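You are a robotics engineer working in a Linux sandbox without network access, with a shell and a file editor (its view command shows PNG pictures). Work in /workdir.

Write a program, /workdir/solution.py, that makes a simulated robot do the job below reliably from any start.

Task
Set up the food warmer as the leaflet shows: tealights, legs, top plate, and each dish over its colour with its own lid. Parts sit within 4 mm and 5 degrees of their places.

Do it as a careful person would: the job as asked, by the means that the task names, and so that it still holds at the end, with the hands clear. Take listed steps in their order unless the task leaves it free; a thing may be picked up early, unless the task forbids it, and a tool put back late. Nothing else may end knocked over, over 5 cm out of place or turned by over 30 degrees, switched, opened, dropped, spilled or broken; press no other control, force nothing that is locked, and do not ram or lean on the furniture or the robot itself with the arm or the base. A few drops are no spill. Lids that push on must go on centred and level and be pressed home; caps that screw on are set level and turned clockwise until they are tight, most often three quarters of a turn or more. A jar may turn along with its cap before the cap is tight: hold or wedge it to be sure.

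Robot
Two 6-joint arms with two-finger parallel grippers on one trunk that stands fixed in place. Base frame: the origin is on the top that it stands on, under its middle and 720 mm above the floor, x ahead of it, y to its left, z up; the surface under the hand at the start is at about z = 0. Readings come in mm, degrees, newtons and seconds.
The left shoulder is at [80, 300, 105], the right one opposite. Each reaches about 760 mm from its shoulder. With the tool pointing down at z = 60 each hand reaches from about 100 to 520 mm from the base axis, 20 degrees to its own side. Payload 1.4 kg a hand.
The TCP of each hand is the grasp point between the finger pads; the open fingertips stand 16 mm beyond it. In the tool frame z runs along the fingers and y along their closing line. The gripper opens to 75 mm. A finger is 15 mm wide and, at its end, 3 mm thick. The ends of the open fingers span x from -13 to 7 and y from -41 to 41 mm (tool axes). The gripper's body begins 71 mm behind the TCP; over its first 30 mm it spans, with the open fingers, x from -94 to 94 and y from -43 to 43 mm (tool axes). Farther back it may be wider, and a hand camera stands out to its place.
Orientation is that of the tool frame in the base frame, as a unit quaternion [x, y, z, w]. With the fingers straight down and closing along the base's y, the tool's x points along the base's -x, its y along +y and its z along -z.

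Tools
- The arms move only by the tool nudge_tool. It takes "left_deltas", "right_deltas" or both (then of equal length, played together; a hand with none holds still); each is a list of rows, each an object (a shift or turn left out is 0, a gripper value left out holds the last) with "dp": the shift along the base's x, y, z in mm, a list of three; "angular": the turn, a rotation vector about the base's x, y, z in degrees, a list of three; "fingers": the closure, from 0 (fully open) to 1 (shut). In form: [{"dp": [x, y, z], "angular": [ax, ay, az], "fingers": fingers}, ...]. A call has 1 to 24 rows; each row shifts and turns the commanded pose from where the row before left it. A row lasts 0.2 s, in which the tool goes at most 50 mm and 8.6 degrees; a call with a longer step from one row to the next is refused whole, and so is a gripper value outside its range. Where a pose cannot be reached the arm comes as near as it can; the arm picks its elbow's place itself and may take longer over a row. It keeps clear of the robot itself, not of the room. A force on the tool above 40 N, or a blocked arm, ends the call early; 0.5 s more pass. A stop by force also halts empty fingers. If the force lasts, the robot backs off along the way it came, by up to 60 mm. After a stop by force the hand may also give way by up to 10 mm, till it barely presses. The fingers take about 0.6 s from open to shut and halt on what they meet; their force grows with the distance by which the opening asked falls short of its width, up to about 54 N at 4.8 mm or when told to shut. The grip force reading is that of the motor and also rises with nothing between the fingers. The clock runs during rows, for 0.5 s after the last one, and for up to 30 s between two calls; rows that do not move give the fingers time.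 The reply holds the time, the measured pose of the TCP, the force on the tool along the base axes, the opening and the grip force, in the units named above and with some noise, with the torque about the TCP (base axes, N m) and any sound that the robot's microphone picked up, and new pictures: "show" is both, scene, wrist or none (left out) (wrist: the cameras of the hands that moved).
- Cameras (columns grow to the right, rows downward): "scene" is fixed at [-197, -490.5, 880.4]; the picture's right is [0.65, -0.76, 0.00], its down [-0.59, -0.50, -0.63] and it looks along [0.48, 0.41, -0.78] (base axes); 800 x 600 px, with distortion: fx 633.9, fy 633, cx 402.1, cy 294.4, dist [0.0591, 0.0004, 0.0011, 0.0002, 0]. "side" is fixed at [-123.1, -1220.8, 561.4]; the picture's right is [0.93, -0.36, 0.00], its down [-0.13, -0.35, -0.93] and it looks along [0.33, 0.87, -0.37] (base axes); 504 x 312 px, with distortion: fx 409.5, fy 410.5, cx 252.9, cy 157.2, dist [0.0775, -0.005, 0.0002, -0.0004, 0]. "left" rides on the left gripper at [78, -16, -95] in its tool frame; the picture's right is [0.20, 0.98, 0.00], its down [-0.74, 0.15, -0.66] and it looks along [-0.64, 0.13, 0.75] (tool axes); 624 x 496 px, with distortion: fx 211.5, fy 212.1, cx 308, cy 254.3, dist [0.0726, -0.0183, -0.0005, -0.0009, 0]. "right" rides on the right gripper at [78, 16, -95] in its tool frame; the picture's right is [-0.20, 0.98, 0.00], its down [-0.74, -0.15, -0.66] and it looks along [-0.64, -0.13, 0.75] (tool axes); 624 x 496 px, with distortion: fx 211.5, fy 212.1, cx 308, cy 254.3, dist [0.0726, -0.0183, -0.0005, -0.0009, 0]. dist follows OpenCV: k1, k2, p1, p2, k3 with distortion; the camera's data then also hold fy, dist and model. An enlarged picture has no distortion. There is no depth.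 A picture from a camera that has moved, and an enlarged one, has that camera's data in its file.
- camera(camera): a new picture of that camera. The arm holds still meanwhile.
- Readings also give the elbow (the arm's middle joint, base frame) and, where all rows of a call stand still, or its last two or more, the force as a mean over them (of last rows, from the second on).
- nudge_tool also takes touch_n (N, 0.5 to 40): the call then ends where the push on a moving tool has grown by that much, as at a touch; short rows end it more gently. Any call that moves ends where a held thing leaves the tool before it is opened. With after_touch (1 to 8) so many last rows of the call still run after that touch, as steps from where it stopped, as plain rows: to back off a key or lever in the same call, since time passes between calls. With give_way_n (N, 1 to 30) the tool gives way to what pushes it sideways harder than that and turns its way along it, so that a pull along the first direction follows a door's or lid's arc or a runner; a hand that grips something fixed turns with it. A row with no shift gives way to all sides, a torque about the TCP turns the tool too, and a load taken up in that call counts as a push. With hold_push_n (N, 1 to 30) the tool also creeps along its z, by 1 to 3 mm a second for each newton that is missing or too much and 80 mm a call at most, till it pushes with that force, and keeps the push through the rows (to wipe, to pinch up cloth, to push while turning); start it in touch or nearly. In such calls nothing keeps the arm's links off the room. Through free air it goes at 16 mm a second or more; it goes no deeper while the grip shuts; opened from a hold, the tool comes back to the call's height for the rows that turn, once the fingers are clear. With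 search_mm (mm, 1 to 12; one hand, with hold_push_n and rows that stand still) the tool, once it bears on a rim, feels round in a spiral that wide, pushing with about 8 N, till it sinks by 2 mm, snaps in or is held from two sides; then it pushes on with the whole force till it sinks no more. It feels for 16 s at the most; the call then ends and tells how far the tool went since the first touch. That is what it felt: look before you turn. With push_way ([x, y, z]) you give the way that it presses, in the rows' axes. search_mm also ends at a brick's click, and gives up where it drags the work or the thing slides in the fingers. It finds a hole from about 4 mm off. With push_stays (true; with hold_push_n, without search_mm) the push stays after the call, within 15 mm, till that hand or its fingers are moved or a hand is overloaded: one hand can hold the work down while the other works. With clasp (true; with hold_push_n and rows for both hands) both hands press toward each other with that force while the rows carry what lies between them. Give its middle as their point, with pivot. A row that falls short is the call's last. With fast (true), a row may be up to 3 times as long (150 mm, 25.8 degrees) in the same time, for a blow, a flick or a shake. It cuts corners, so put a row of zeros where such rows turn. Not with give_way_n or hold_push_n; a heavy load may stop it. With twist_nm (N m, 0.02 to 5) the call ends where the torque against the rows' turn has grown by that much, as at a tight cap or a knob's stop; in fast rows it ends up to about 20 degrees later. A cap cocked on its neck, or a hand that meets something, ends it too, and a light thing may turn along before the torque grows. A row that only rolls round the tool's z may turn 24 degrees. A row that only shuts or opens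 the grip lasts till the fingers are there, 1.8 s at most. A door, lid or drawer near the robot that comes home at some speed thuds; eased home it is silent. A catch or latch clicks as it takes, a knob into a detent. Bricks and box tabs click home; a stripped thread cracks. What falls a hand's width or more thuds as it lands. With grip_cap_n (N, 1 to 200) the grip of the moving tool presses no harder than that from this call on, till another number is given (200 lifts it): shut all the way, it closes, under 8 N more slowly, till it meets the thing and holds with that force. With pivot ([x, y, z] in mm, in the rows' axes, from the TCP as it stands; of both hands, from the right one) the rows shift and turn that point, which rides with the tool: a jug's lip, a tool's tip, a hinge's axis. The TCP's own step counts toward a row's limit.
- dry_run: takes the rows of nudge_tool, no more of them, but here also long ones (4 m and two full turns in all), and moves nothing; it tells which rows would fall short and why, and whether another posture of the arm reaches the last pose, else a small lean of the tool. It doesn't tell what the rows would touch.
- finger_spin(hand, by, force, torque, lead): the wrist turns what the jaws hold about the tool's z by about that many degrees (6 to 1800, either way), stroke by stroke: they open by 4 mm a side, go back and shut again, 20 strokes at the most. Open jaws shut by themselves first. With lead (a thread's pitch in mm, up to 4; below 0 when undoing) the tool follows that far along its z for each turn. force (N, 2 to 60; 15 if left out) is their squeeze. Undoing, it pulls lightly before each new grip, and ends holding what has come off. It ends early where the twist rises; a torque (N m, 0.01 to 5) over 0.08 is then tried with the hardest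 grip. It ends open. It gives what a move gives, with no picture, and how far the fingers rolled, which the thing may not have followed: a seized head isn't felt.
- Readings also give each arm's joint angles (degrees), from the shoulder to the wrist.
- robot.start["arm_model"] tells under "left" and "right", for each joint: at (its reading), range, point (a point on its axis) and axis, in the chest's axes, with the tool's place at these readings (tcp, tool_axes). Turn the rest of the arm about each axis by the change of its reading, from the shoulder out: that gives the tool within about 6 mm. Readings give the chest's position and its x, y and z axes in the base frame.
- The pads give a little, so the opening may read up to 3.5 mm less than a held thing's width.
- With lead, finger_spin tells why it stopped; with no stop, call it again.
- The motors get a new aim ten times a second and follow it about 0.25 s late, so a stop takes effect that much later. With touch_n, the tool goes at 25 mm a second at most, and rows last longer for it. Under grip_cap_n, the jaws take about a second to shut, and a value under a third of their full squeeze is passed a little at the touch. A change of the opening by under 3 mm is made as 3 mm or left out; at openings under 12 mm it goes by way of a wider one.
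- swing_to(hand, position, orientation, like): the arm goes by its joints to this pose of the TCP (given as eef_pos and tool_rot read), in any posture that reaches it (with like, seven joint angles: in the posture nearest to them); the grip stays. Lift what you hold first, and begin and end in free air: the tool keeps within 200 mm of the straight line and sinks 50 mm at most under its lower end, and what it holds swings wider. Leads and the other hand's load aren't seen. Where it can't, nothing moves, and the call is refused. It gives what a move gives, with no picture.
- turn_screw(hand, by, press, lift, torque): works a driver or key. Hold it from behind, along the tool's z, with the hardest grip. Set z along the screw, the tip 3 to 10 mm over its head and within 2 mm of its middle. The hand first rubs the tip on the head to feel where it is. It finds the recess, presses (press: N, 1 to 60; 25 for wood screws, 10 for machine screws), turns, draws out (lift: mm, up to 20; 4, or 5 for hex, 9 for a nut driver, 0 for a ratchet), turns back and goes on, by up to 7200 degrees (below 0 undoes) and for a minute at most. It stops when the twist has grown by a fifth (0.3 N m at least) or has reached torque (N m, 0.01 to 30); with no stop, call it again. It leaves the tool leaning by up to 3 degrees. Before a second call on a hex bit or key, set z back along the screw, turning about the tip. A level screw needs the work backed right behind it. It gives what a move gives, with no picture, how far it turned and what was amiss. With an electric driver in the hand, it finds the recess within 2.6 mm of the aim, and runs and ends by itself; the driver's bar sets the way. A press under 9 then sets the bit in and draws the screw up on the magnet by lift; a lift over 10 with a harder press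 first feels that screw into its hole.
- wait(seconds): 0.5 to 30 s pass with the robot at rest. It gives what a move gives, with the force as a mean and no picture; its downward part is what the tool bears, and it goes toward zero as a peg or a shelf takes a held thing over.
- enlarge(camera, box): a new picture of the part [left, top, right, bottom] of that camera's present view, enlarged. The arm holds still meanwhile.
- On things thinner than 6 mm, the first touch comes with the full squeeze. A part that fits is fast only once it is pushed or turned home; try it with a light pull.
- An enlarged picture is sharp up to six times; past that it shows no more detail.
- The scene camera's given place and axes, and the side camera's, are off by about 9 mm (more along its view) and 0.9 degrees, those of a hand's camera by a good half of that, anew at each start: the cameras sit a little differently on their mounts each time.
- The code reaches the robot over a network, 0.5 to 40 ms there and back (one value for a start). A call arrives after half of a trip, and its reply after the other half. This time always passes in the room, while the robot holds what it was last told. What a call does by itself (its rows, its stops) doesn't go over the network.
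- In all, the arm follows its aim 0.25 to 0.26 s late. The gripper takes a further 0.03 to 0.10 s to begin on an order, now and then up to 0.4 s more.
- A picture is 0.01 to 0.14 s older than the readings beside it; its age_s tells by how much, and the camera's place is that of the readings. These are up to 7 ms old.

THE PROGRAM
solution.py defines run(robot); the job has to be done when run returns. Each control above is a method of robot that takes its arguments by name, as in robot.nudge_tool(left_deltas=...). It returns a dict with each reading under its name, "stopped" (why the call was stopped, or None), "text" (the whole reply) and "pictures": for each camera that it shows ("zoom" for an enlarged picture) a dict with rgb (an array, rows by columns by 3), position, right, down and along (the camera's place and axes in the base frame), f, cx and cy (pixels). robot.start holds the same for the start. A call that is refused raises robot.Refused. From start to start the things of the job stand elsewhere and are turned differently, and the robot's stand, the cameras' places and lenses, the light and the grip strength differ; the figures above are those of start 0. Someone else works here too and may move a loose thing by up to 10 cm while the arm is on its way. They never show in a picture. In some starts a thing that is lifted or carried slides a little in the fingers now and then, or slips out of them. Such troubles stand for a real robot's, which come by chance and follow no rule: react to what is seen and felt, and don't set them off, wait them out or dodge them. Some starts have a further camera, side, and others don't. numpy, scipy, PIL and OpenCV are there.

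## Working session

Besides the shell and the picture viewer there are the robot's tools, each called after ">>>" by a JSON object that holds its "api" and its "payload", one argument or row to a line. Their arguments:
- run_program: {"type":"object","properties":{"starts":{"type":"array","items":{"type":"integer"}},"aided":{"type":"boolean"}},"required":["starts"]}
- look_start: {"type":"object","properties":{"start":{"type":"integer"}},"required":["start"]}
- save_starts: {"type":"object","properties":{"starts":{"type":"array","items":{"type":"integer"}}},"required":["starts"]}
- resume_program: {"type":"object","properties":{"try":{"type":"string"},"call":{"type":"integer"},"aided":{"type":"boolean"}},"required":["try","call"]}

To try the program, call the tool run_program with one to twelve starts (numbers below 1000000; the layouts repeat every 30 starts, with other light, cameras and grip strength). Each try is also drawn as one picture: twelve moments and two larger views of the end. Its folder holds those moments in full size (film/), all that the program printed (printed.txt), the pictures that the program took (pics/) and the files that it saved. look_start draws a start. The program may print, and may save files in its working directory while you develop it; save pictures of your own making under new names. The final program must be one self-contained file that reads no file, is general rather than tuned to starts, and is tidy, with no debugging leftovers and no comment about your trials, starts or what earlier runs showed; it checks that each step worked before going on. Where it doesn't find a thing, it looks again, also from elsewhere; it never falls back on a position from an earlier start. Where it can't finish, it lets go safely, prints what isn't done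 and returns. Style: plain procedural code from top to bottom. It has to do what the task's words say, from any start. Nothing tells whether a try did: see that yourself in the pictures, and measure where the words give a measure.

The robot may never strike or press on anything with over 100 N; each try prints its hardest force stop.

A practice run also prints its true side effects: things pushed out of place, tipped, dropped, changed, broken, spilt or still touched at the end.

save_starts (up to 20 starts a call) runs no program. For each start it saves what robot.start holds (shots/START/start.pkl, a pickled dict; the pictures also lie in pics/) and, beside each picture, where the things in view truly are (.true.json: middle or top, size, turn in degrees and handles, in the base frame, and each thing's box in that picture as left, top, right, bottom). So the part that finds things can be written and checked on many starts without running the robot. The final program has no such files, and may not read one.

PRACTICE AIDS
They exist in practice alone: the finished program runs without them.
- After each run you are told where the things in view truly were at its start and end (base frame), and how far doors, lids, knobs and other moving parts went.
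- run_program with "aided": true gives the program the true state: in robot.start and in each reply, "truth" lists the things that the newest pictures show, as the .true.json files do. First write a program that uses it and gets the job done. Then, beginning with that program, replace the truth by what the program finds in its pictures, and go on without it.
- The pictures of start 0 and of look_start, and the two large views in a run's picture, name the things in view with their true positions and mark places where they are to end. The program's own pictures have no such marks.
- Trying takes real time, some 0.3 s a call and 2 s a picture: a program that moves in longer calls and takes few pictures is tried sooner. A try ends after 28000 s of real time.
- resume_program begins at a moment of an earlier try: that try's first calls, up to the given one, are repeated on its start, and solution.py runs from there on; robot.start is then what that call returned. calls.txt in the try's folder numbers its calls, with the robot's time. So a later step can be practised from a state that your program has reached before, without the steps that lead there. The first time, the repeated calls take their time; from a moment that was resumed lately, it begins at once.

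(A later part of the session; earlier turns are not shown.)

```bash
cd /workdir && python3 -c "
import json,pickle,os
for i in range(40):
    t=json.load(open(f'shots/{i}/pics/000_scene.true.json'))['things']
    s=pickle.load(open(f'shots/{i}/start.pkl','rb'))
    print(i, list(s['pictures'].keys()), s['left_eef_pos'], s['right_eef_pos'], s['pictures']['scene']['position'])
    print('   ', '; '.join('%s %s %s'%(x['name'].replace('warmer ',''),[int(v) for v in x['centre']],x.get('yaw','')) for x in t))
" | head -c 29000
```

```text
0 ['scene', 'right', 'left', 'side'] [396.5, 297.1, 113.9] [397.2, -296.8, 120.8] [-197.  -490.5  880.4]
    leg [441, 215, 53] 0.0; leg [441, 338, 53] 0.0; top plate [406, -190, 40] -90.0; tealight [473, 40, 16] -90.0; red dish [221, 185, 27] -90.0; red dish lid [331, -450, 29] -90.0; tealight [473, 112, 16] -90.0; yellow dish [346, 205, 27] -90.0; yellow dish lid [445, -450, 29] -90.0; tealight [371, 325, 16] -90.0; green dish [271, 315, 27] -90.0; green dish lid [217, -450, 29] -90.0; base [241, -190, 21] -90.0; parts board [331, -60, 10] -90.0; blue drying cloth [602, -497, 22] ; food leaflet [601, -48, 133] -90.0
1 ['scene', 'right', 'left', 'side'] [397.4, 296.9, 113.0] [398.1, -297.1, 120.1] [-130.9 -521.   901.2]
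    leg [441, 215, 53] 0.0; leg [441, 338, 53] 0.0; top plate [406, -190, 40] -90.0; tealight [473, 40, 16] -90.0; red dish [221, 185, 27] -90.0; red dish lid [331, -450, 29] -90.0; tealight [473, 112, 16] -90.0; yellow dish [346, 205, 27] -90.0; yellow dish lid [445, -450, 29] -90.0; tealight [371, 325, 16] -90.0; green dish [271, 315, 27] -90.0; green dish lid [217, -450, 29] -90.0; base [241, -190, 21] -90.0; parts board [331, -60, 10] -90.0; blue drying cloth [602, -497, 22] ; food leaflet [599, -60, 133] -90.0
2 ['scene', 'right', 'left', 'side'] [397.4, 296.9, 113.8] [398.2, -297.0, 120.3] [  57.5 -164.3 1094.5]
    leg [441, 215, 53] 0.0; leg [441, 338, 53] 0.0; top plate [406, -190, 40] -90.0; tealight [473, 40, 16] -90.0; red dish [221, 185, 27] -90.0; red dish lid [331, -450, 29] -90.0; tealight [473, 112, 16] -90.0; yellow dish [346, 205, 27] -90.0; yellow dish lid [445, -450, 29] -90.0; tealight [371, 325, 16] -90.0; green dish [271, 315, 27] -90.0; green dish lid [217, -450, 29] -90.0; base [241, -190, 21] -90.0; parts board [331, -60, 10] -90.0; blue drying cloth [602, -497, 22] ; food leaflet [599, -60, 133] -90.0
3 ['scene', 'right', 'left', 'side'] [398.7, 296.7, 111.8] [398.5, -297.0, 120.1] [-186.3 -690.1  713.9]
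    leg [441, 215, 53] 0.0; leg [441, 338, 53] 0.0; top plate [406, -190, 40] -90.0; tealight [473, 40, 16] -90.0; red dish [221, 185, 27] -90.0; red dish lid [331, -450, 29] -90.0; tealight [473, 112, 16] -90.0; yellow dish [346, 205, 27] -90.0; yellow dish lid [445, -450, 29] -90.0; tealight [371, 325, 16] -90.0; green dish [271, 315, 27] -90.0; green dish lid [217, -450, 29] -90.0; base [241, -190, 21] -90.0; parts board [331, -60, 10] -90.0; blue drying cloth [602, -497, 22] ; food leaflet [599, -60, 133] -90.0
4 ['scene', 'right', 'left', 'side'] [397.0, 297.2, 106.3] [397.8, -297.2, 121.5] [-507.8 -834.1  870.5]
    leg [441, 215, 53] 0.0; leg [441, 338, 53] 0.0; top plate [406, -190, 40] -90.0; tealight [473, 40, 16] -90.0; red dish [221, 185, 27] -90.0; red dish lid [331, -450, 29] -90.0; tealight [473, 112, 16] -90.0; yellow dish [346, 205, 27] -90.0; yellow dish lid [445, -450, 29] -90.0; tealight [371, 325, 16] -90.0; green dish [271, 315, 27] -90.0; green dish lid [217, -450, 29] -90.0; base [241, -190, 21] -90.0; parts board [331, -60, 10] -90.0; blue drying cloth [602, -497, 22] ; food leaflet [599, -60, 133] -90.0
5 ['scene', 'right', 'left', 'side'] [397.3, 296.8, 113.5] [398.2, -296.9, 120.7] [-110.7 -495.1  924.4]
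    leg [441, 215, 53] 0.0; leg [441, 338, 53] 0.0; top plate [406, -190, 40] -90.0; tealight [473, 40, 16] -90.0; red dish [221, 185, 27] -90.0; red dish lid [331, -450, 29] -90.0; tealight [473, 112, 16] -90.0; yellow dish [346, 205, 27] -90.0; yellow dish lid [445, -450, 29] -90.0; tealight [371, 325, 16] -90.0; green dish [271, 315, 27] -90.0; green dish lid [217, -450, 29] -90.0; base [241, -190, 21] -90.0; parts board [331, -60, 10] -90.0; blue drying cloth [602, -497, 22] ; food leaflet [605, -40, 133] -90.0
6 ['scene', 'right', 'left', 'side'] [396.6, 297.2, 113.3] [397.8, -297.3, 120.2] [ 561.4 -912.8 1084.9]
    leg [441, 215, 53] 0.0; leg [441, 338, 53] 0.0; top plate [406, -190, 40] -90.0; tealight [473, 40, 16] -90.0; red dish [221, 185, 27] -90.0; red dish lid [331, -450, 29] -90.0; tealight [473, 112, 16] -90.0; yellow dish [346, 205, 27] -90.0; yellow dish lid [445, -450, 29] -90.0; tealight [371, 325, 16] -90.0; green dish [271, 315, 27] -90.0; green dish lid [217, -450, 29] -90.0; base [241, -190, 21] -90.0; parts board [331, -60, 10] -90.0; blue drying cloth [602, -497, 22] ; food leaflet [599, -60, 133] -90.0
7 ['scene', 'right', 'left', 'side'] [399.0, 296.7, 118.1] [398.5, -297.0, 120.4] [-85.1 -15.8 621. ]
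    leg [441, 215, 53] 0.0; leg [441, 338, 53] 0.0; top plate [406, -190, 40] -90.0; tealight [473, 40, 16] -90.0; red dish [221, 185, 27] -90.0; red dish lid [331, -450, 29] -90.0; tealight [473, 112, 16] -90.0; yellow dish [346, 205, 27] -90.0; yellow dish lid [445, -450, 29] -90.0; tealight [371, 325, 16] -90.0; green dish [271, 315, 27] -90.0; green dish lid [217, -450, 29] -90.0; base [241, -190, 21] -90.0; parts board [331, -60, 10] -90.0; food leaflet [605, -73, 133] -89.0; blue drying cloth [602, -497, 22] 
8 ['scene', 'right', 'left', 'side'] [395.4, 296.8, 127.5] [399.2, -297.5, 128.2] [-312.  -650.6  635.9]
    leg [441, 215, 53] 0.0; leg [441, 338, 53] 0.0; top plate [406, -190, 40] -90.0; tealight [473, 40, 16] -90.0; red dish [221, 185, 27] -90.0; red dish lid [331, -450, 29] -90.0; tealight [473, 112, 16] -90.0; yellow dish [346, 205, 27] -90.0; yellow dish lid [445, -450, 29] -90.0; tealight [371, 325, 16] -90.0; green dish [271, 315, 27] -90.0; green dish lid [217, -450, 29] -90.0; base [241, -190, 21] -90.0; parts board [331, -60, 10] -90.0; blue drying cloth [602, -497, 22] ; food leaflet [599, -60, 133] -90.0
9 ['scene', 'right', 'left', 'side'] [396.9, 297.0, 127.6] [398.8, -296.9, 127.9] [ 488.3 -702.7  810.5]
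    leg [441, 215, 53] 0.0; leg [441, 338, 53] 0.0; top plate [406, -190, 40] -90.0; tealight [473, 40, 16] -90.0; red dish [221, 185, 27] -90.0; red dish lid [331, -450, 29] -90.0; tealight [473, 112, 16] -90.0; yellow dish [346, 205, 27] -90.0; yellow dish lid [445, -450, 29] -90.0; tealight [371, 325, 16] -90.0; green dish [271, 315, 27] -90.0; green dish lid [217, -450, 29] -90.0; base [241, -190, 21] -90.0; parts board [331, -60, 10] -90.0; blue drying cloth [602, -497, 22] ; food leaflet [599, -60, 133] -90.0
10 ['scene', 'right', 'left', 'side'] [396.7, 296.9, 121.3] [399.3, -296.8, 126.9] [ 539.8 -502.9  948.9]
    leg [441, 215, 53] 0.0; leg [441, 338, 53] 0.0; top plate [406, -190, 40] -90.0; tealight [473, 40, 16] -90.0; red dish [221, 185, 27] -90.0; red dish lid [331, -450, 29] -90.0; tealight [473, 112, 16] -90.0; yellow dish [346, 205, 27] -90.0; yellow dish lid [445, -450, 29] -90.0; tealight [371, 325, 16] -90.0; green dish [271, 315, 27] -90.0; green dish lid [217, -450, 29] -90.0; base [241, -190, 21] -90.0; parts board [331, -60, 10] -90.0; blue drying cloth [602, -497, 22] ; food leaflet [609, -54, 133] -90.0
11 ['scene', 'right', 'left', 'side'] [397.8, 296.9, 113.3] [397.7, -296.9, 120.4] [-287.5 -556.5  763.2]
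    leg [441, 215, 53] 0.0; leg [441, 338, 53] 0.0; top plate [406, -190, 40] -90.0; tealight [473, 40, 16] -90.0; red dish [221, 185, 27] -90.0; red dish lid [331, -450, 29] -90.0; tealight [473, 112, 16] -90.0; yellow dish [346, 205, 27] -90.0; yellow dish lid [445, -450, 29] -90.0; tealight [371, 325, 16] -90.0; green dish [271, 315, 27] -90.0; green dish lid [217, -450, 29] -90.0; base [241, -190, 21] -90.0; parts board [331, -60, 10] -90.0; blue drying cloth [602, -497, 22] ; food leaflet [599, -56, 133] -90.0
12 ['scene', 'right', 'left', 'side'] [398.2, 296.8, 108.8] [398.0, -296.9, 119.3] [-413.7 -759.3 1031. ]
    leg [441, 215, 53] 0.0; leg [441, 338, 53] 0.0; top plate [406, -190, 40] -90.0; tealight [473, 40, 16] -90.0; red dish [221, 185, 27] -90.0; red dish lid [331, -450, 29] -90.0; tealight [473, 112, 16] -90.0; yellow dish [346, 205, 27] -90.0; yellow dish lid [445, -450, 29] -90.0; tealight [371, 325, 16] -90.0; green dish [271, 315, 27] -90.0; green dish lid [217, -450, 29] -90.0; base [241, -190, 21] -90.0; parts board [331, -60, 10] -90.0; blue drying cloth [602, -497, 22] ; food leaflet [599, -60, 133] -90.0
13 ['scene', 'right', 'left', 'side'] [397.7, 297.2, 114.5] [397.2, -297.0, 121.9] [-241.  -702.3  638.8]
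    leg [441, 215, 53] 0.0; leg [441, 338, 53] 0.0; top plate [406, -190, 40] -90.0; tealight [473, 40, 16] -90.0; red dish [221, 185, 27] -90.0; red dish lid [331, -450, 29] -90.0; tealight [473, 112, 16] -90.0; yellow dish [346, 205, 27] -90.0; yellow dish lid [445, -450, 29] -90.0; tealight [371, 325, 16] -90.0; green dish [271, 315, 27] -90.0; green dish lid [217, -450, 29] -90.0; base [241, -190, 21] -90.0; parts board [331, -60, 10] -90.0; blue drying cloth [602, -497, 22] ; food leaflet [605, -36, 133] -89.0
14 ['scene', 'right', 'left', 'side'] [397.9, 297.2, 112.5] [397.7, -296.7, 119.2] [-125.8 -505.   908.6]
    leg [441, 215, 53] 0.0; leg [441, 338, 53] 0.0; top plate [406, -190, 40] -90.0; tealight [473, 40, 16] -90.0; red dish [221, 185, 27] -90.0; red dish lid [331, -450, 29] -90.0; tealight [473, 112, 16] -90.0; yellow dish [346, 205, 27] -90.0; yellow dish lid [445, -450, 29] -90.0; tealight [371, 325, 16] -90.0; green dish [271, 315, 27] -90.0; green dish lid [217, -450, 29] -90.0; base [241, -190, 21] -90.0; parts board [331, -60, 10] -90.0; blue drying cloth [602, -497, 22] ; food leaflet [609, -35, 133] -90.0
15 ['scene', 'right', 'left', 'side'] [394.6, 297.1, 117.7] [397.0, -297.0, 124.3] [ 519.  -950.8 1061.3]
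    leg [441, 215, 53] 0.0; leg [441, 338, 53] 0.0; top plate [406, -190, 40] -90.0; tealight [473, 40, 16] -90.0; red dish [221, 185, 27] -90.0; red dish lid [331, -450, 29] -90.0; tealight [473, 112, 16] -90.0; yellow dish [346, 205, 27] -90.0; yellow dish lid [445, -450, 29] -90.0; tealight [371, 325, 16] -90.0; green dish [271, 315, 27] -90.0; green dish lid [217, -450, 29] -90.0; base [241, -190, 21] -90.0; parts board [331, -60, 10] -90.0; blue drying cloth [602, -497, 22] ; food leaflet [599, -60, 133] -90.0
16 ['scene', 'right', 'left', 'side'] [396.6, 296.7, 114.0] [397.4, -297.1, 120.8] [-371.5 -853.7 1530.6]
    leg [441, 215, 53] 0.0; leg [441, 338, 53] 0.0; top plate [406, -190, 40] -90.0; tealight [473, 40, 16] -90.0; red dish [221, 185, 27] -90.0; red dish lid [331, -450, 29] -90.0; tealight [473, 112, 16] -90.0; yellow dish [346, 205, 27] -90.0; yellow dish lid [445, -450, 29] -90.0; tealight [371, 325, 16] -90.0; green dish [271, 315, 27] -90.0; green dish lid [217, -450, 29] -90.0; base [241, -190, 21] -90.0; parts board [331, -60, 10] -90.0; blue drying cloth [602, -497, 22] ; food leaflet [603, -37, 133] -90.0
17 ['scene', 'right', 'left', 'side'] [396.6, 297.1, 121.7] [399.0, -297.1, 126.7] [  556.  -1196.8  1381.6]
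    leg [441, 215, 53] 0.0; leg [441, 338, 53] 0.0; top plate [406, -190, 40] -90.0; tealight [473, 40, 16] -90.0; red dish [221, 185, 27] -90.0; red dish lid [331, -450, 29] -90.0; tealight [473, 112, 16] -90.0; yellow dish [346, 205, 27] -90.0; yellow dish lid [445, -450, 29] -90.0; tealight [371, 325, 16] -90.0; green dish [271, 315, 27] -90.0; green dish lid [217, -450, 29] -90.0; base [241, -190, 21] -90.0; parts board [331, -60, 10] -90.0; blue drying cloth [602, -497, 22] ; food leaflet [599, -60, 133] -90.0
18 ['scene', 'right', 'left', 'side'] [397.0, 297.1, 110.0] [399.2, -297.0, 118.5] [ -24.9 -565.2  914.2]
    leg [441, 215, 53] 0.0; leg [441, 338, 53] 0.0; top plate [406, -190, 40] -90.0; tealight [473, 40, 16] -90.0; red dish [221, 185, 27] -90.0; red dish lid [331, -450, 29] -90.0; tealight [473, 112, 16] -90.0; yellow dish [346, 205, 27] -90.0; yellow dish lid [445, -450, 29] -90.0; tealight [371, 325, 16] -90.0; green dish [271, 315, 27] -90.0; green dish lid [217, -450, 29] -90.0; base [241, -190, 21] -90.0; food leaflet [609, -124, 133] -90.0; parts board [331, -60, 10] -90.0; blue drying cloth [602, -497, 22] 
19 ['scene', 'right', 'left', 'side'] [396.7, 296.3, 113.3] [398.4, -297.1, 120.2] [-452.8 -861.1  897.3]
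    leg [441, 215, 53] 0.0; leg [441, 338, 53] 0.0; top plate [406, -190, 40] -90.0; tealight [473, 40, 16] -90.0; red dish [221, 185, 27] -90.0; red dish lid [331, -450, 29] -90.0; tealight [473, 112, 16] -90.0; yellow dish [346, 205, 27] -90.0; yellow dish lid [445, -450, 29] -90.0; tealight [371, 325, 16] -90.0; green dish [271, 315, 27] -90.0; green dish lid [217, -450, 29] -90.0; base [241, -190, 21] -90.0; parts board [331, -60, 10] -90.0; blue drying cloth [602, -497, 22] ; food leaflet [599, -60, 133] -90.0
20 ['scene', 'right', 'left', 'side'] [397.3, 296.4, 113.5] [397.4, -297.1, 121.0] [-177.7 -482.   899.6]
    leg [441, 215, 53] 0.0; leg [441, 338, 53] 0.0; top plate [406, -190, 40] -90.0; tealight [473, 40, 16] -90.0; red dish [221, 185, 27] -90.0; red dish lid [331, -450, 29] -90.0; tealight [473, 112, 16] -90.0; yellow dish [346, 205, 27] -90.0; yellow dish lid [445, -450, 29] -90.0; tealight [371, 325, 16] -90.0; green dish [271, 315, 27] -90.0; green dish lid [217, -450, 29] -90.0; base [241, -190, 21] -90.0; parts board [331, -60, 10] -90.0; blue drying cloth [602, -497, 22] ; food leaflet [599, -60, 133] -90.0
21 ['scene', 'right', 'left', 'side'] [398.0, 297.3, 117.9] [398.0, -297.1, 120.4] [ 518.3 -931.3 1081.1]
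    leg [441, 215, 53] 0.0; leg [441, 338, 53] 0.0; top plate [406, -190, 40] -90.0; tealight [473, 40, 16] -90.0; red dish [221, 185, 27] -90.0; red dish lid [331, -450, 29] -90.0; tealight [473, 112, 16] -90.0; yellow dish [346, 205, 27] -90.0; yellow dish lid [445, -450, 29] -90.0; tealight [371, 325, 16] -90.0; green dish [271, 315, 27] -90.0; green dish lid [217, -450, 29] -90.0; base [241, -190, 21] -90.0; parts board [331, -60, 10] -90.0; blue drying cloth [602, -497, 22] ; food leaflet [599, -60, 133] -90.0
22 ['scene', 'right', 'left', 'side'] [397.2, 297.1, 116.2] [398.2, -297.4, 119.3] [-83.4 -12.4 622.1]
    leg [441, 215, 53] 0.0; leg [441, 338, 53] 0.0; top plate [406, -190, 40] -90.0; tealight [473, 40, 16] -90.0; red dish [221, 185, 27] -90.0; red dish lid [331, -450, 29] -90.0; tealight [473, 112, 16] -90.0; yellow dish [346, 205, 27] -90.0; yellow dish lid [445, -450, 29] -90.0; tealight [371, 325, 16] -90.0; green dish [271, 315, 27] -90.0; green dish lid [217, -450, 29] -90.0; base [241, -190, 21] -90.0; food leaflet [599, -115, 133] -90.0; parts board [331, -60, 10] -90.0; blue drying cloth [602, -497, 22] 
23 ['scene', 'right', 'left', 'side'] [398.3, 297.1, 123.3] [399.3, -297.0, 127.1] [-276.  -564.8  766.9]
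    leg [441, 215, 53] 0.0; leg [441, 338, 53] 0.0; top plate [406, -190, 40] -90.0; tealight [473, 40, 16] -90.0; red dish [221, 185, 27] -90.0; red dish lid [331, -450, 29] -90.0; tealight [473, 112, 16] -90.0; yellow dish [346, 205, 27] -90.0; yellow dish lid [445, -450, 29] -90.0; tealight [371, 325, 16] -90.0; green dish [271, 315, 27] -90.0; green dish lid [217, -450, 29] -90.0; base [241, -190, 21] -90.0; parts board [331, -60, 10] -90.0; blue drying cloth [602, -497, 22] ; food leaflet [599, -60, 133] -90.0
24 ['scene', 'right', 'left', 'side'] [397.2, 297.0, 113.0] [398.3, -296.4, 119.7] [-170.7 -617.1  796.8]
    leg [441, 215, 53] 0.0; leg [441, 338, 53] 0.0; top plate [406, -190, 40] -90.0; tealight [473, 40, 16] -90.0; red dish [221, 185, 27] -90.0; red dish lid [331, -450, 29] -90.0; tealight [473, 112, 16] -90.0; yellow dish [346, 205, 27] -90.0; yellow dish lid [445, -450, 29] -90.0; tealight [371, 325, 16] -90.0; green dish [271, 315, 27] -90.0; green dish lid [217, -450, 29] -90.0; base [241, -190, 21] -90.0; parts board [331, -60, 10] -90.0; blue drying cloth [602, -497, 22] ; food leaflet [607, -61, 133] -90.0
25 ['scene', 'right', 'left', 'side'] [396.5, 297.0, 117.8] [397.9, -296.9, 124.8] [-375.3 -890.6 1508.5]
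    leg [441, 215, 53] 0.0; leg [441, 338, 53] 0.0; top plate [406, -190, 40] -90.0; tealight [473, 40, 16] -90.0; red dish [221, 185, 27] -90.0; red dish lid [331, -450, 29] -90.0; tealight [473, 112, 16] -90.0; yellow dish [346, 205, 27] -90.0; yellow dish lid [445, -450, 29] -90.0; tealight [371, 325, 16] -90.0; green dish [271, 315, 27] -90.0; green dish lid [217, -450, 29] -90.0; base [241, -190, 21] -90.0; parts board [331, -60, 10] -90.0; blue drying cloth [602, -497, 22] ; food leaflet [599, -60, 133] -90.0
26 ['scene', 'right', 'left', 'side'] [397.8, 296.7, 112.3] [398.3, -297.0, 119.5] [-411.1 -986.5 1424.2]
    leg [441, 215, 53] 0.0; leg [441, 338, 53] 0.0; top plate [406, -190, 40] -90.0; tealight [473, 40, 16] -90.0; red dish [221, 185, 27] -90.0; red dish lid [331, -450, 29] -90.0; tealight [473, 112, 16] -90.0; yellow dish [346, 205, 27] -90.0; yellow dish lid [445, -450, 29] -90.0; tealight [371, 325, 16] -90.0; green dish [271, 315, 27] -90.0; green dish lid [217, -450, 29] -90.0; base [241, -190, 21] -90.0; parts board [331, -60, 10] -90.0; blue drying cloth [602, -497, 22] ; food leaflet [599, -60, 133] -90.0
27 ['scene', 'right', 'left', 'side'] [394.9, 296.9, 114.6] [398.3, -297.2, 120.2] [ -29.5 -538.7  935.2]
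    leg [441, 215, 53] 0.0; leg [441, 338, 53] 0.0; top plate [406, -190, 40] -90.0; tealight [473, 40, 16] -90.0; red dish [221, 185, 27] -90.0; red dish lid [331, -450, 29] -90.0; tealight [473, 112, 16] -90.0; yellow dish [346, 205, 27] -90.0; yellow dish lid [445, -450, 29] -90.0; tealight [371, 325, 16] -90.0; green dish [271, 315, 27] -90.0; green dish lid [217, -450, 29] -90.0; base [241, -190, 21] -90.0; parts board [331, -60, 10] -90.0; blue drying cloth [602, -497, 22] ; food leaflet [599, -60, 133] -90.0
28 ['scene', 'right', 'left', 'side'] [398.1, 297.2, 117.8] [397.6, -297.0, 121.8] [ 514.3 -857.7 1149.2]
    leg [441, 215, 53] 0.0; leg [441, 338, 53] 0.0; top plate [406, -190, 40] -90.0; tealight [473, 40, 16] -90.0; red dish [221, 185, 27] -90.0; red dish lid [331, -450, 29] -90.0; tealight [473, 112, 16] -90.0; yellow dish [346, 205, 27] -90.0; yellow dish lid [445, -450, 29] -90.0; tealight [371, 325, 16] -90.0; green dish [271, 315, 27] -90.0; green dish lid [217, -450, 29] -90.0; base [241, -190, 21] -90.0; parts board [331, -60, 10] -90.0; blue drying cloth [602, -497, 22] ; food leaflet [599, -60, 133] -90.0
29 ['scene', 'right', 'left', 'side'] [397.2, 297.4, 113.8] [397.2, -297.1, 120.8] [-275.1 -620.9 1208.7]
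    leg [441, 215, 53] 0.0; leg [441, 338, 53] 0.0; top plate [406, -190, 40] -90.0; tealight [473, 40, 16] -90.0; red dish [221, 185, 27] -90.0; red dish lid [331, -450, 29] -90.0; tealight [473, 112, 16] -90.0; yellow dish [346, 205, 27] -90.0; yellow dish lid [445, -450, 29] -90.0; tealight [371, 325, 16] -90.0; green dish [271, 315, 27] -90.0; green dish lid [217, -450, 29] -90.0; base [241, -190, 21] -90.0; parts board [331, -60, 10] -90.0; blue drying cloth [602, -497, 22] ; food leaflet [604, -36, 133] -89.0
30 ['scene', 'right', 'left', 'side'] [396.9, 297.0, 113.9] [397.0, -297.2, 120.9] [ 527.9 -932.8 1076.3]
    leg [441, 215, 53] 0.0; leg [441, 338, 53] 0.0; top plate [406, -190, 40] -90.0; tealight [473, 40, 16] -90.0; red dish [221, 185, 27] -90.0; red dish lid [331, -450, 29] -90.0; tealight [473, 112, 16] -90.0; yellow dish [346, 205, 27] -90.0; yellow dish lid [445, -450, 29] -90.0; tealight [371, 325, 16] -90.0; green dish [271, 315, 27] -90.0; green dish lid [217, -450, 29] -90.0; base [241, -190, 21] -90.0; parts board [331, -60, 10] -90.0; blue drying cloth [602, -497, 22] ; food leaflet [601, -48, 133] -90.0
31 ['scene', 'right', 'left', 'side'] [397.1, 297.0, 113.1] [398.0, -297.3, 120.0] [ 197.8 -840.5 1199. ]
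    leg [441, 215, 53] 0.0; leg [441, 338, 53] 0.0; top plate [406, -190, 40] -90.0; tealight [473, 40, 16] -90.0; red dish [221, 185, 27] -90.0; red dish lid [331, -450, 29] -90.0; tealight [473, 112, 16] -90.0; yellow dish [346, 205, 27] -90.0; yellow dish lid [445, -450, 29] -90.0; tealight [371, 325, 16] -90.0; green dish [271, 315, 27] -90.0; green dish lid [217, -450, 29] -90.0; base [241, -190, 21] -90.0; parts board [331, -60, 10] -90.0; blue drying cloth [602, -497, 22] ; food leaflet [599, -60, 133] -90.0
32 ['scene', 'right', 'left', 'side'] [397.0, 296.8, 113.7] [398.0, -297.0, 120.2] [-178.4 -463.3  910.1]
    leg [441, 215, 53] 0.0; leg [441, 338, 53] 0.0; top plate [406, -190, 40] -90.0; tealight [473, 40, 16] -90.0; red dish [221, 185, 27] -90.0; red dish lid [331, -450, 29] -90.0; tealight [473, 112, 16] -90.0; yellow dish [346, 205, 27] -90.0; yellow dish lid [445, -450, 29] -90.0; tealight [371, 325, 16] -90.0; green dish [271, 315, 27] -90.0; green dish lid [217, -450, 29] -90.0; base [241, -190, 21] -90.0; parts board [331, -60, 10] -90.0; blue drying cloth [602, -497, 22] ; food leaflet [599, -60, 133] -90.0
33 ['scene', 'right', 'left', 'side'] [398.3, 296.5, 111.7] [398.5, -297.0, 120.1] [-150.6 -491.7  909.2]
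    leg [441, 215, 53] 0.0; leg [441, 338, 53] 0.0; top plate [406, -190, 40] -90.0; tealight [473, 40, 16] -90.0; red dish [221, 185, 27] -90.0; red dish lid [331, -450, 29] -90.0; tealight [473, 112, 16] -90.0; yellow dish [346, 205, 27] -90.0; yellow dish lid [445, -450, 29] -90.0; tealight [371, 325, 16] -90.0; green dish [271, 315, 27] -90.0; green dish lid [217, -450, 29] -90.0; base [241, -190, 21] -90.0; parts board [331, -60, 10] -90.0; blue drying cloth [602, -497, 22] ; food leaflet [599, -60, 133] -90.0
34 ['scene', 'right', 'left', 'side'] [397.1, 297.0, 106.4] [397.6, -297.2, 121.9] [-515.  -863.8  826.3]
    leg [441, 215, 53] 0.0; leg [441, 338, 53] 0.0; top plate [406, -190, 40] -90.0; tealight [473, 40, 16] -90.0; red dish [221, 185, 27] -90.0; red dish lid [331, -450, 29] -90.0; tealight [473, 112, 16] -90.0; yellow dish [346, 205, 27] -90.0; yellow dish lid [445, -450, 29] -90.0; tealight [371, 325, 16] -90.0; green dish [271, 315, 27] -90.0; green dish lid [217, -450, 29] -90.0; base [241, -190, 21] -90.0; parts board [331, -60, 10] -90.0; blue drying cloth [602, -497, 22] ; food leaflet [599, -60, 133] -90.0
35 ['scene', 'right', 'left', 'side'] [397.2, 296.7, 113.6] [398.2, -296.8, 120.6] [-142.8 -531.5  881.2]
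    leg [441, 215, 53] 0.0; leg [441, 338, 53] 0.0; top plate [406, -190, 40] -90.0; tealight [473, 40, 16] -90.0; red dish [221, 185, 27] -90.0; red dish lid [331, -450, 29] -90.0; tealight [473, 112, 16] -90.0; yellow dish [346, 205, 27] -90.0; yellow dish lid [445, -450, 29] -90.0; tealight [371, 325, 16] -90.0; green dish [271, 315, 27] -90.0; green dish lid [217, -450, 29] -90.0; base [241, -190, 21] -90.0; parts board [331, -60, 10] -90.0; blue drying cloth [602, -497, 22] ; food leaflet [605, -40, 133] -90.0
36 ['scene', 'right', 'left', 'side'] [396.4, 297.3, 113.6] [397.8, -297.3, 120.3] [-491.7 -880.8  832.1]
    leg [441, 215, 53] 0.0; leg [441, 338, 53] 0.0; top plate [406, -190, 40] -90.0; tealight [473, 40, 16] -90.0; red dish [221, 185, 27] -90.0; red dish lid [331, -450, 29] -90.0; tealight [473, 112, 16] -90.0; yellow dish [346, 205, 27] -90.0; yellow dish lid [445, -450, 29] -90.0; tealight [371, 325, 16] -90.0; green dish [271, 315, 27] -90.0; green dish lid [217, -450, 29] -90.0; base [241, -190, 21] -90.0; parts board [331, -60, 10] -90.0; blue drying cloth [602, -497, 22] ; food leaflet [599, -60, 133] -90.0
37 ['scene', 'right', 'left', 'side'] [399.0, 296.7, 118.3] [398.0, -297.1, 120.7] [ 408.  -949.8 1088. ]
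    leg [441, 215, 53] 0.0; leg [441, 338, 53] 0.0; top plate [406, -190, 40] -90.0; tealight [473, 40, 16] -90.0; red dish [221, 185, 27] -90.0; red dish lid [331, -450, 29] -90.0; tealight [473, 112, 16] -90.0; yellow dish [346, 205, 27] -90.0; yellow dish lid [445, -450, 29] -90.0; tealight [371, 325, 16] -90.0; green dish [271, 315, 27] -90.0; green dish lid [217, -450, 29] -90.0; base [241, -190, 21] -90.0; parts board [331, -60, 10] -90.0; food leaflet [605, -73, 133] -89.0; blue drying cloth [602, -497, 22] 
38 ['scene', 'right', 'left', 'side'] [395.4, 297.0, 127.1] [399.5, -297.5, 128.1] [ 366.1 -637.9  903.9]
    leg [441, 215, 53] 0.0; leg [441, 338, 53] 0.0; top plate [406, -190, 40] -90.0; tealight [473, 40, 16] -90.0; red dish [221, 185, 27] -90.0; red dish lid [331, -450, 29] -90.0; tealight [473, 112, 16] -90.0; yellow dish [346, 205, 27] -90.0; yellow dish lid [445, -450, 29] -90.0; tealight [371, 325, 16] -90.0; green dish [271, 315, 27] -90.0; green dish lid [217, -450, 29] -90.0; base [241, -190, 21] -90.0; parts board [331, -60, 10] -90.0; blue drying cloth [602, -497, 22] ; food leaflet [599, -60, 133] -90.0
39 ['scene', 'right', 'left', 'side'] [397.0, 297.1, 127.7] [399.5, -296.9, 127.9] [ 434.1 -886.8 1143.6]
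    leg [441, 215, 53] 0.0; leg [441, 338, 53] 0.0; top plate [406, -190, 40] -90.0; tealight [473, 40, 16] -90.0; red dish [221, 185, 27] -90.0; red dish lid [331, -450, 29] -90.0; tealight [473, 112, 16] -90.0; yellow dish [346, 205, 27] -90.0; yellow dish lid [445, -450, 29] -90.0; tealight [371, 325, 16] -90.0; green dish [271, 315, 27] -90.0; green dish lid [217, -450, 29] -90.0; base [241, -190, 21] -90.0; parts board [331, -60, 10] -90.0; blue drying cloth [602, -497, 22] ; food leaflet [599, -60, 133] -90.0
```

```bash
cd /workdir && mkdir -p tmp && python3 -c "
import cv2,pickle,numpy as np
for b in range(0,3):
    ims=[]
    for i in range(b*6,b*6+6):
        s=pickle.load(open(f'shots/{i}/start.pkl','rb'))
        im=s['pictures']['scene']['rgb'][:,:,::-1].copy()
        im=cv2.resize(im,(640,480),interpolation=cv2.INTER_AREA)
        cv2.putText(im,str(i),(10,30),0,1,(0,255,255),2)
        ims.append(im)
    cv2.imwrite(f'tmp/m{b}.png',np.vstack([np.hstack(ims[:3]),np.hstack(ims[3:])]))
"
```

```text
(no output)
```

View /workdir/tmp/m0.png

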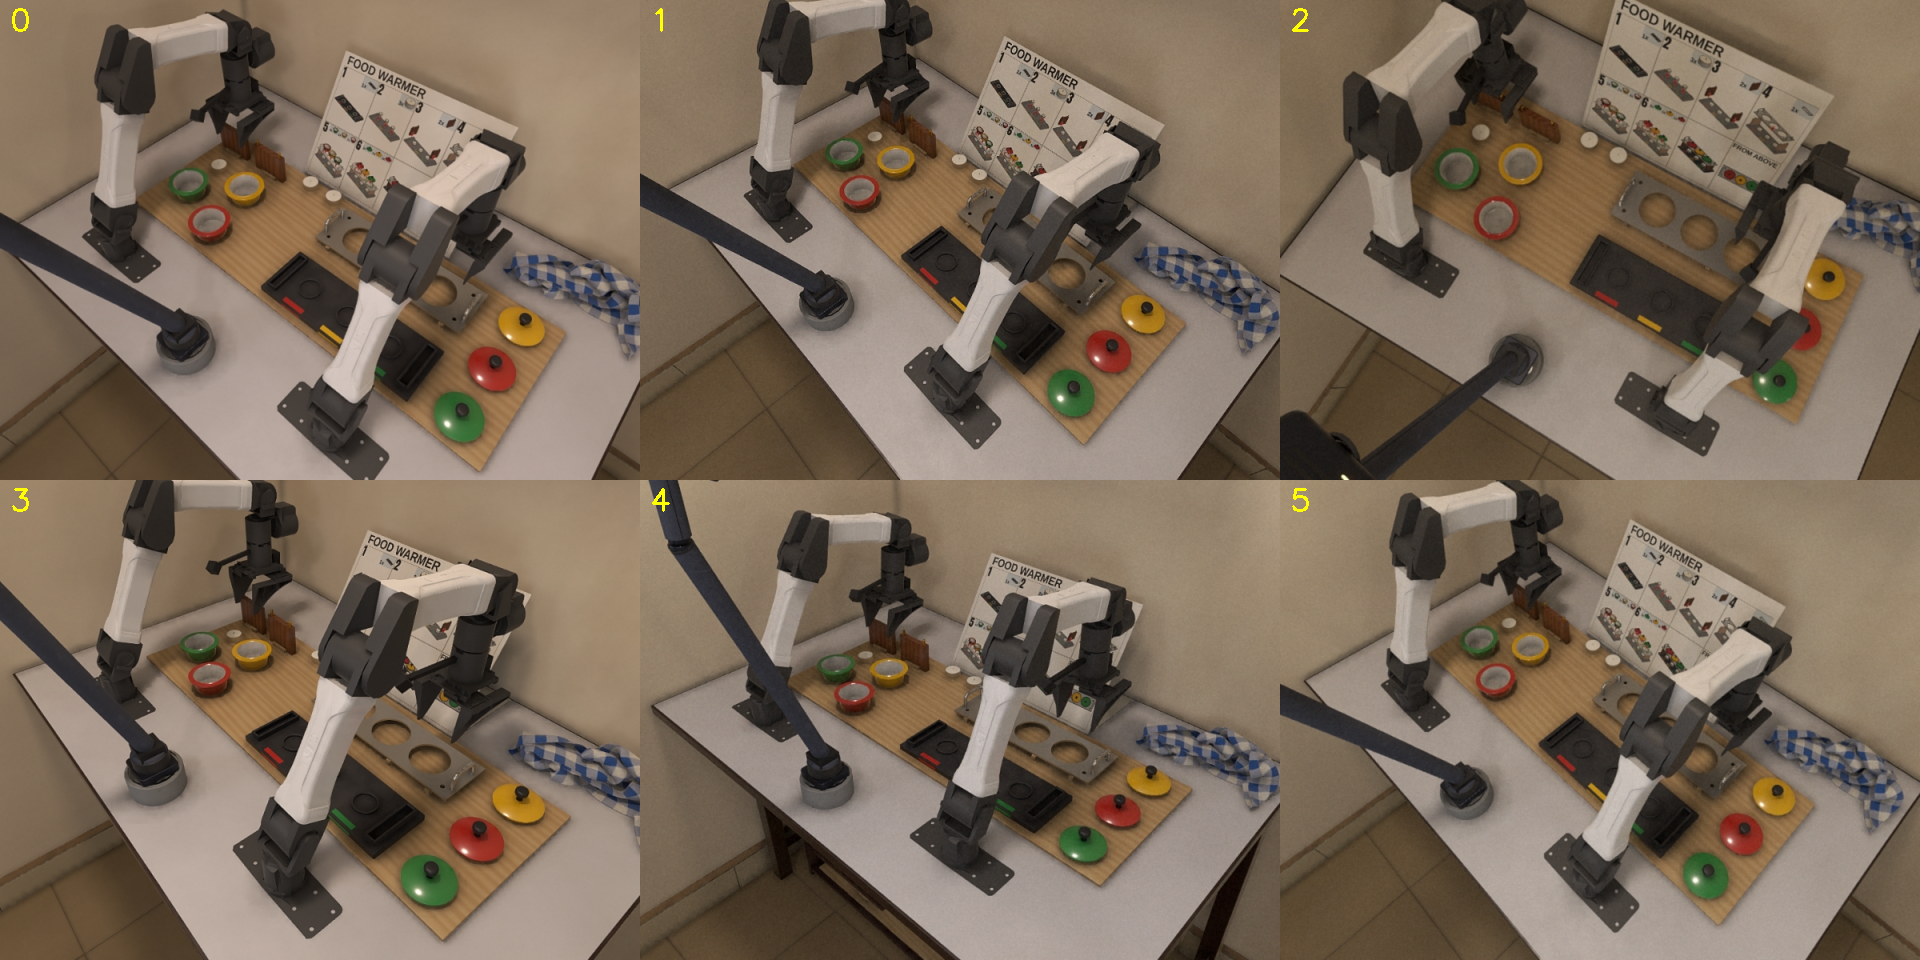

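```bash
cd /workdir && cat > solution.py <<'EOF'
import numpy as np, cv2
def run(robot):
    rows=[{"dp":[-10,0,20]}]*6
    r=robot.nudge_tool(left_deltas=rows,right_deltas=rows,show="both")
    print(r["text"])
    for box in ([400,0,700,250],[400,0,560,120],[500,30,660,150],[400,100,560,220],[480,130,640,250],[360,280,520,400],[400,200,560,320],[180,100,380,250],[560,300,760,450]):
        z=robot.enlarge(camera="scene",box=box)
        print({k:(v.shape if k=='rgb' else v) for k,v in z["pictures"]["zoom"].items()})
    print(z["text"])
    print(robot.dry_run(left_deltas=[{"dp":[-100,-400,-150]}])["text"])
    print(dir(robot))
EOF
```

```text
(no output)
```

>>> {"api": "run_program", "payload": {
  "starts": [2],
  "aided": true
}}

```text
start 2: the program ran to its end; ended at 1 s after 11 calls; force stops 0; side effects: none; picture: runs/003_start2/film.png
truly, at the start (base frame, mm): warmer leg middle [441.0, 215.0, 53.0], turned 0.0 degrees; warmer leg middle [441.0, 338.0, 53.0], turned 0.0 degrees; top plate middle [406.0, -190.0, 40.0], turned -90.0 degrees; tealight middle [473.0, 40.0, 16.0], turned -90.0 degrees; red dish middle [221.0, 185.0, 27.0], turned -90.0 degrees; red dish lid middle [331.0, -450.0, 29.0], turned -90.0 degrees; tealight middle [473.0, 112.0, 16.0], turned -90.0 degrees; yellow dish middle [346.0, 205.0, 27.0], turned -90.0 degrees; yellow dish lid middle [445.0, -450.0, 29.0], turned -90.0 degrees; tealight middle [371.0, 325.0, 16.0], turned -90.0 degrees; green dish middle [271.0, 315.0, 27.0], turned -90.0 degrees; green dish lid middle [217.0, -450.0, 29.0], turned -90.0 degrees; warmer base middle [241.0, -190.0, 21.0], turned -90.0 degrees; warmer parts board middle [331.0, -60.0, 10.0], turned -90.0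 degrees; blue drying cloth middle [602.0, -497.0, 22.0], its own corners [[544.0, -388.0, 1.0], [603.0, -503.0, 1.0], [513.0, -625.0, 13.0], [666.0, -511.0, 1.0]], 18% lying open; food warmer leaflet middle [599.0, -60.0, 133.0], turned -90.0 degrees
truly, at the end (base frame, mm): warmer leg middle [441.0, 215.0, 53.0], turned 0.0 degrees; warmer leg middle [441.0, 338.0, 53.0], turned 0.0 degrees; top plate middle [406.0, -190.0, 40.0], turned -90.0 degrees; tealight middle [473.0, 40.0, 16.0], turned -90.0 degrees; red dish middle [221.0, 185.0, 27.0], turned -90.0 degrees; red dish lid middle [331.0, -450.0, 29.0], turned -90.0 degrees; tealight middle [473.0, 112.0, 16.0], turned -90.0 degrees; yellow dish middle [346.0, 205.0, 27.0], turned -90.0 degrees; yellow dish lid middle [445.0, -450.0, 29.0], turned -90.0 degrees; tealight middle [371.0, 325.0, 16.0], turned -90.0 degrees; green dish middle [271.0, 315.0, 27.0], turned -90.0 degrees; green dish lid middle [217.0, -450.0, 29.0], turned -90.0 degrees; warmer base middle [241.0, -190.0, 21.0], turned -90.0 degrees; warmer parts board middle [331.0, -60.0, 10.0], turned -90.0 degrees; food warmer leaflet middle [599.0, -60.0, 133.0], turned -90.0 degrees; blue drying cloth middle [602.0, -497.0, 22.0], its own corners [[544.0, -388.0, 1.0], [603.0, -503.0, 1.0], [513.0, -625.0, 13.0], [666.0, -511.0, 1.0]], 18% lying open
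.    ]), 'down': array([-0.8368, -0.4865, -0.2513]), 'along': array([ 0.2172,  0.1263, -0.9679]), 'f': 3341.8, 'cx': 10.5, 'cy': 1472.0, 'age_s': 0.022, 'rgb': (602, 800, 3)}
{'position': array([  57.5, -164.3, 1094.5]), 'right': array([ 0.5026, -0.8645,  0.    ]), 'down': array([-0.8368, -0.4865, -0.2513]), 'along': array([ 0.2172,  0.1263, -0.9679]), 'f': 3350.7, 'cx': -488.2, 'cy': 1324.0, 'age_s': 0.042, 'rgb': (602, 800, 3)}
{'position': array([  57.5, -164.3, 1094.5]), 'right': array([ 0.5026, -0.8645,  0.    ]), 'down': array([-0.8368, -0.4865, -0.2513]), 'along': array([ 0.2172,  0.1263, -0.9679]), 'f': 3331.6, 'cx': 10.5, 'cy': 973.6, 'age_s': 0.038, 'rgb': (602, 800, 3)}
{'position': array([  57.5, -164.3, 1094.5]), 'right': array([ 0.5026, -0.8645,  0.    ]), 'down': array([-0.8368, -0.4865, -0.2513]), 'along': array([ 0.2172,  0.1263, -0.9679]), 'f': 3332.6, 'cx': -387.3, 'cy': 823.3, 'age_s': 0.045, 'rgb': (602, 800, 3)}
{'position': array([  57.5, -164.3, 1094.5]), 'right': array([ 0.5026, -0.8645,  0.    ]), 'down': array([-0.8368, -0.4865, -0.2513]), 'along': array([ 0.2172,  0.1263, -0.9679]), 'f': 3324.9, 'cx': 210.6, 'cy': 72.5, 'age_s': 0.042, 'rgb': (602, 800, 3)}
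{'position': array([  57.5, -164.3, 1094.5]), 'right': array([ 0.5026, -0.8645,  0.    ]), 'down': array([-0.8368, -0.4865, -0.2513]), 'along': array([ 0.2172,  0.1263, -0.9679]), 'f': 3325.9, 'cx': 11.1, 'cy': 473.0, 'age_s': 0.028, 'rgb': (602, 800, 3)}
{'position': array([  57.5, -164.3, 1094.5]), 'right': array([ 0.5026, -0.8645,  0.    ]), 'down': array([-0.8368, -0.4865, -0.2513]), 'along': array([ 0.2172,  0.1263, -0.9679]), 'f': 2669.4, 'cx': 887.8, 'cy': 779.5, 'age_s': 0.035, 'rgb': (602, 800, 3)}
{'position': array([  57.5, -164.3, 1094.5]), 'right': array([ 0.5026, -0.8645,  0.    ]), 'down': array([-0.8368, -0.4865, -0.2513]), 'along': array([ 0.2172,  0.1263, -0.9679]), 'f': 2675.1, 'cx': -624.9, 'cy': -21.6, 'age_s': 0.032, 'rgb': (602, 800, 3)}
4.03 times; it has an f, cx and cy of its own
every row is in reach
['Refused', '__class__', '__delattr__', '__dict__', '__dir__', '__doc__', '__eq__', '__firstlineno__', '__format__', '__ge__', '__getattr__', '__getattribute__', '__getstate__', '__gt__', '__hash__', '__init__', '__init_subclass__', '__le__', '__lt__', '__module__', '__ne__', '__new__', '__reduce__', '__reduce_ex__', '__repr__', '__setattr__', '__sizeof__', '__static_attributes__', '__str__', '__subclasshook__', '__weakref__', '_answer', '_n', 'start']
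```

```bash
cd /workdir && ls -R runs/003_start2 | head -70; cat runs/003_start2/calls.txt; head -20 runs/003_start2/printed.txt | cut -c1-200
```

```text
runs/003_start2:
calls.txt
film
film.png
pics
printed.txt
solution.py

runs/003_start2/film:
00_0s.png
01_0s.png
02_0s.png
03_1s.png
04_1s.png
05_1s.png
06_1s.png
07_1s.png
08_1s.png
09_1s.png
10_1s.png
11_1s.png

runs/003_start2/pics:
000_left.json
000_left.png
000_right.json
000_right.png
000_scene.json
000_scene.png
000_side.json
000_side.png
001_left.json
001_left.png
001_right.json
001_right.png
001_scene.json
001_scene.png
002_zoom.json
002_zoom.png
003_zoom.json
003_zoom.png
004_zoom.json
004_zoom.png
005_zoom.json
005_zoom.png
006_zoom.json
006_zoom.png
007_zoom.json
007_zoom.png
008_zoom.json
008_zoom.png
009_zoom.json
009_zoom.png
010_zoom.json
010_zoom.png
1 1.0 s nudge_tool
2 1.0 s enlarge
3 1.1 s enlarge
4 1.1 s enlarge
5 1.1 s enlarge
6 1.1 s enlarge
7 1.2 s enlarge
8 1.2 s enlarge
9 1.2 s enlarge
10 1.3 s enlarge
11 1.3 s dry_run
t: 1.0
left_eef_pos: [377.9, 295.9, 150.4]
left_tool_rot: [0.001, 1.0, -0.002, -0.014]
left_wrist_force: [3.5, 0.8, 0.5]
left_ft_torque: [-0.02, -0.01, -0.05]
left_opening: 75.0
left_gripper_force: 0.0
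left_joint angles: [0.6, 22.1, 0.0, 72.6, 86.9, 89.8, 0.5]
left_elbow: [179.1, 298.9, 350.1]
right_eef_pos: [381.1, -297.2, 151.6]
right_tool_rot: [0.0, 1.0, 0.001, -0.016]
right_wrist_force: [0.6, 0.4, -1.1]
right_ft_torque: [0.0, 0.0, 0.01]
right_opening: 75.0
right_gripper_force: 0.1
right_joint angles: [0.4, 23.3, 0.0, 70.6, 88.0, 89.8, 0.4]
right_elbow: [185.1, -299.0, 347.1]
right hand out of reach, approached as far as the arm can: row 2 (row 2: joint 4 at its end (1 is at the shoulder); short by 8.0 mm and 0.0 degrees)
left joints allow a turn about the tool's z of: [120.0, -120.0]
right joints allow a turn about the tool's z of: [120.0, -120.0]
```

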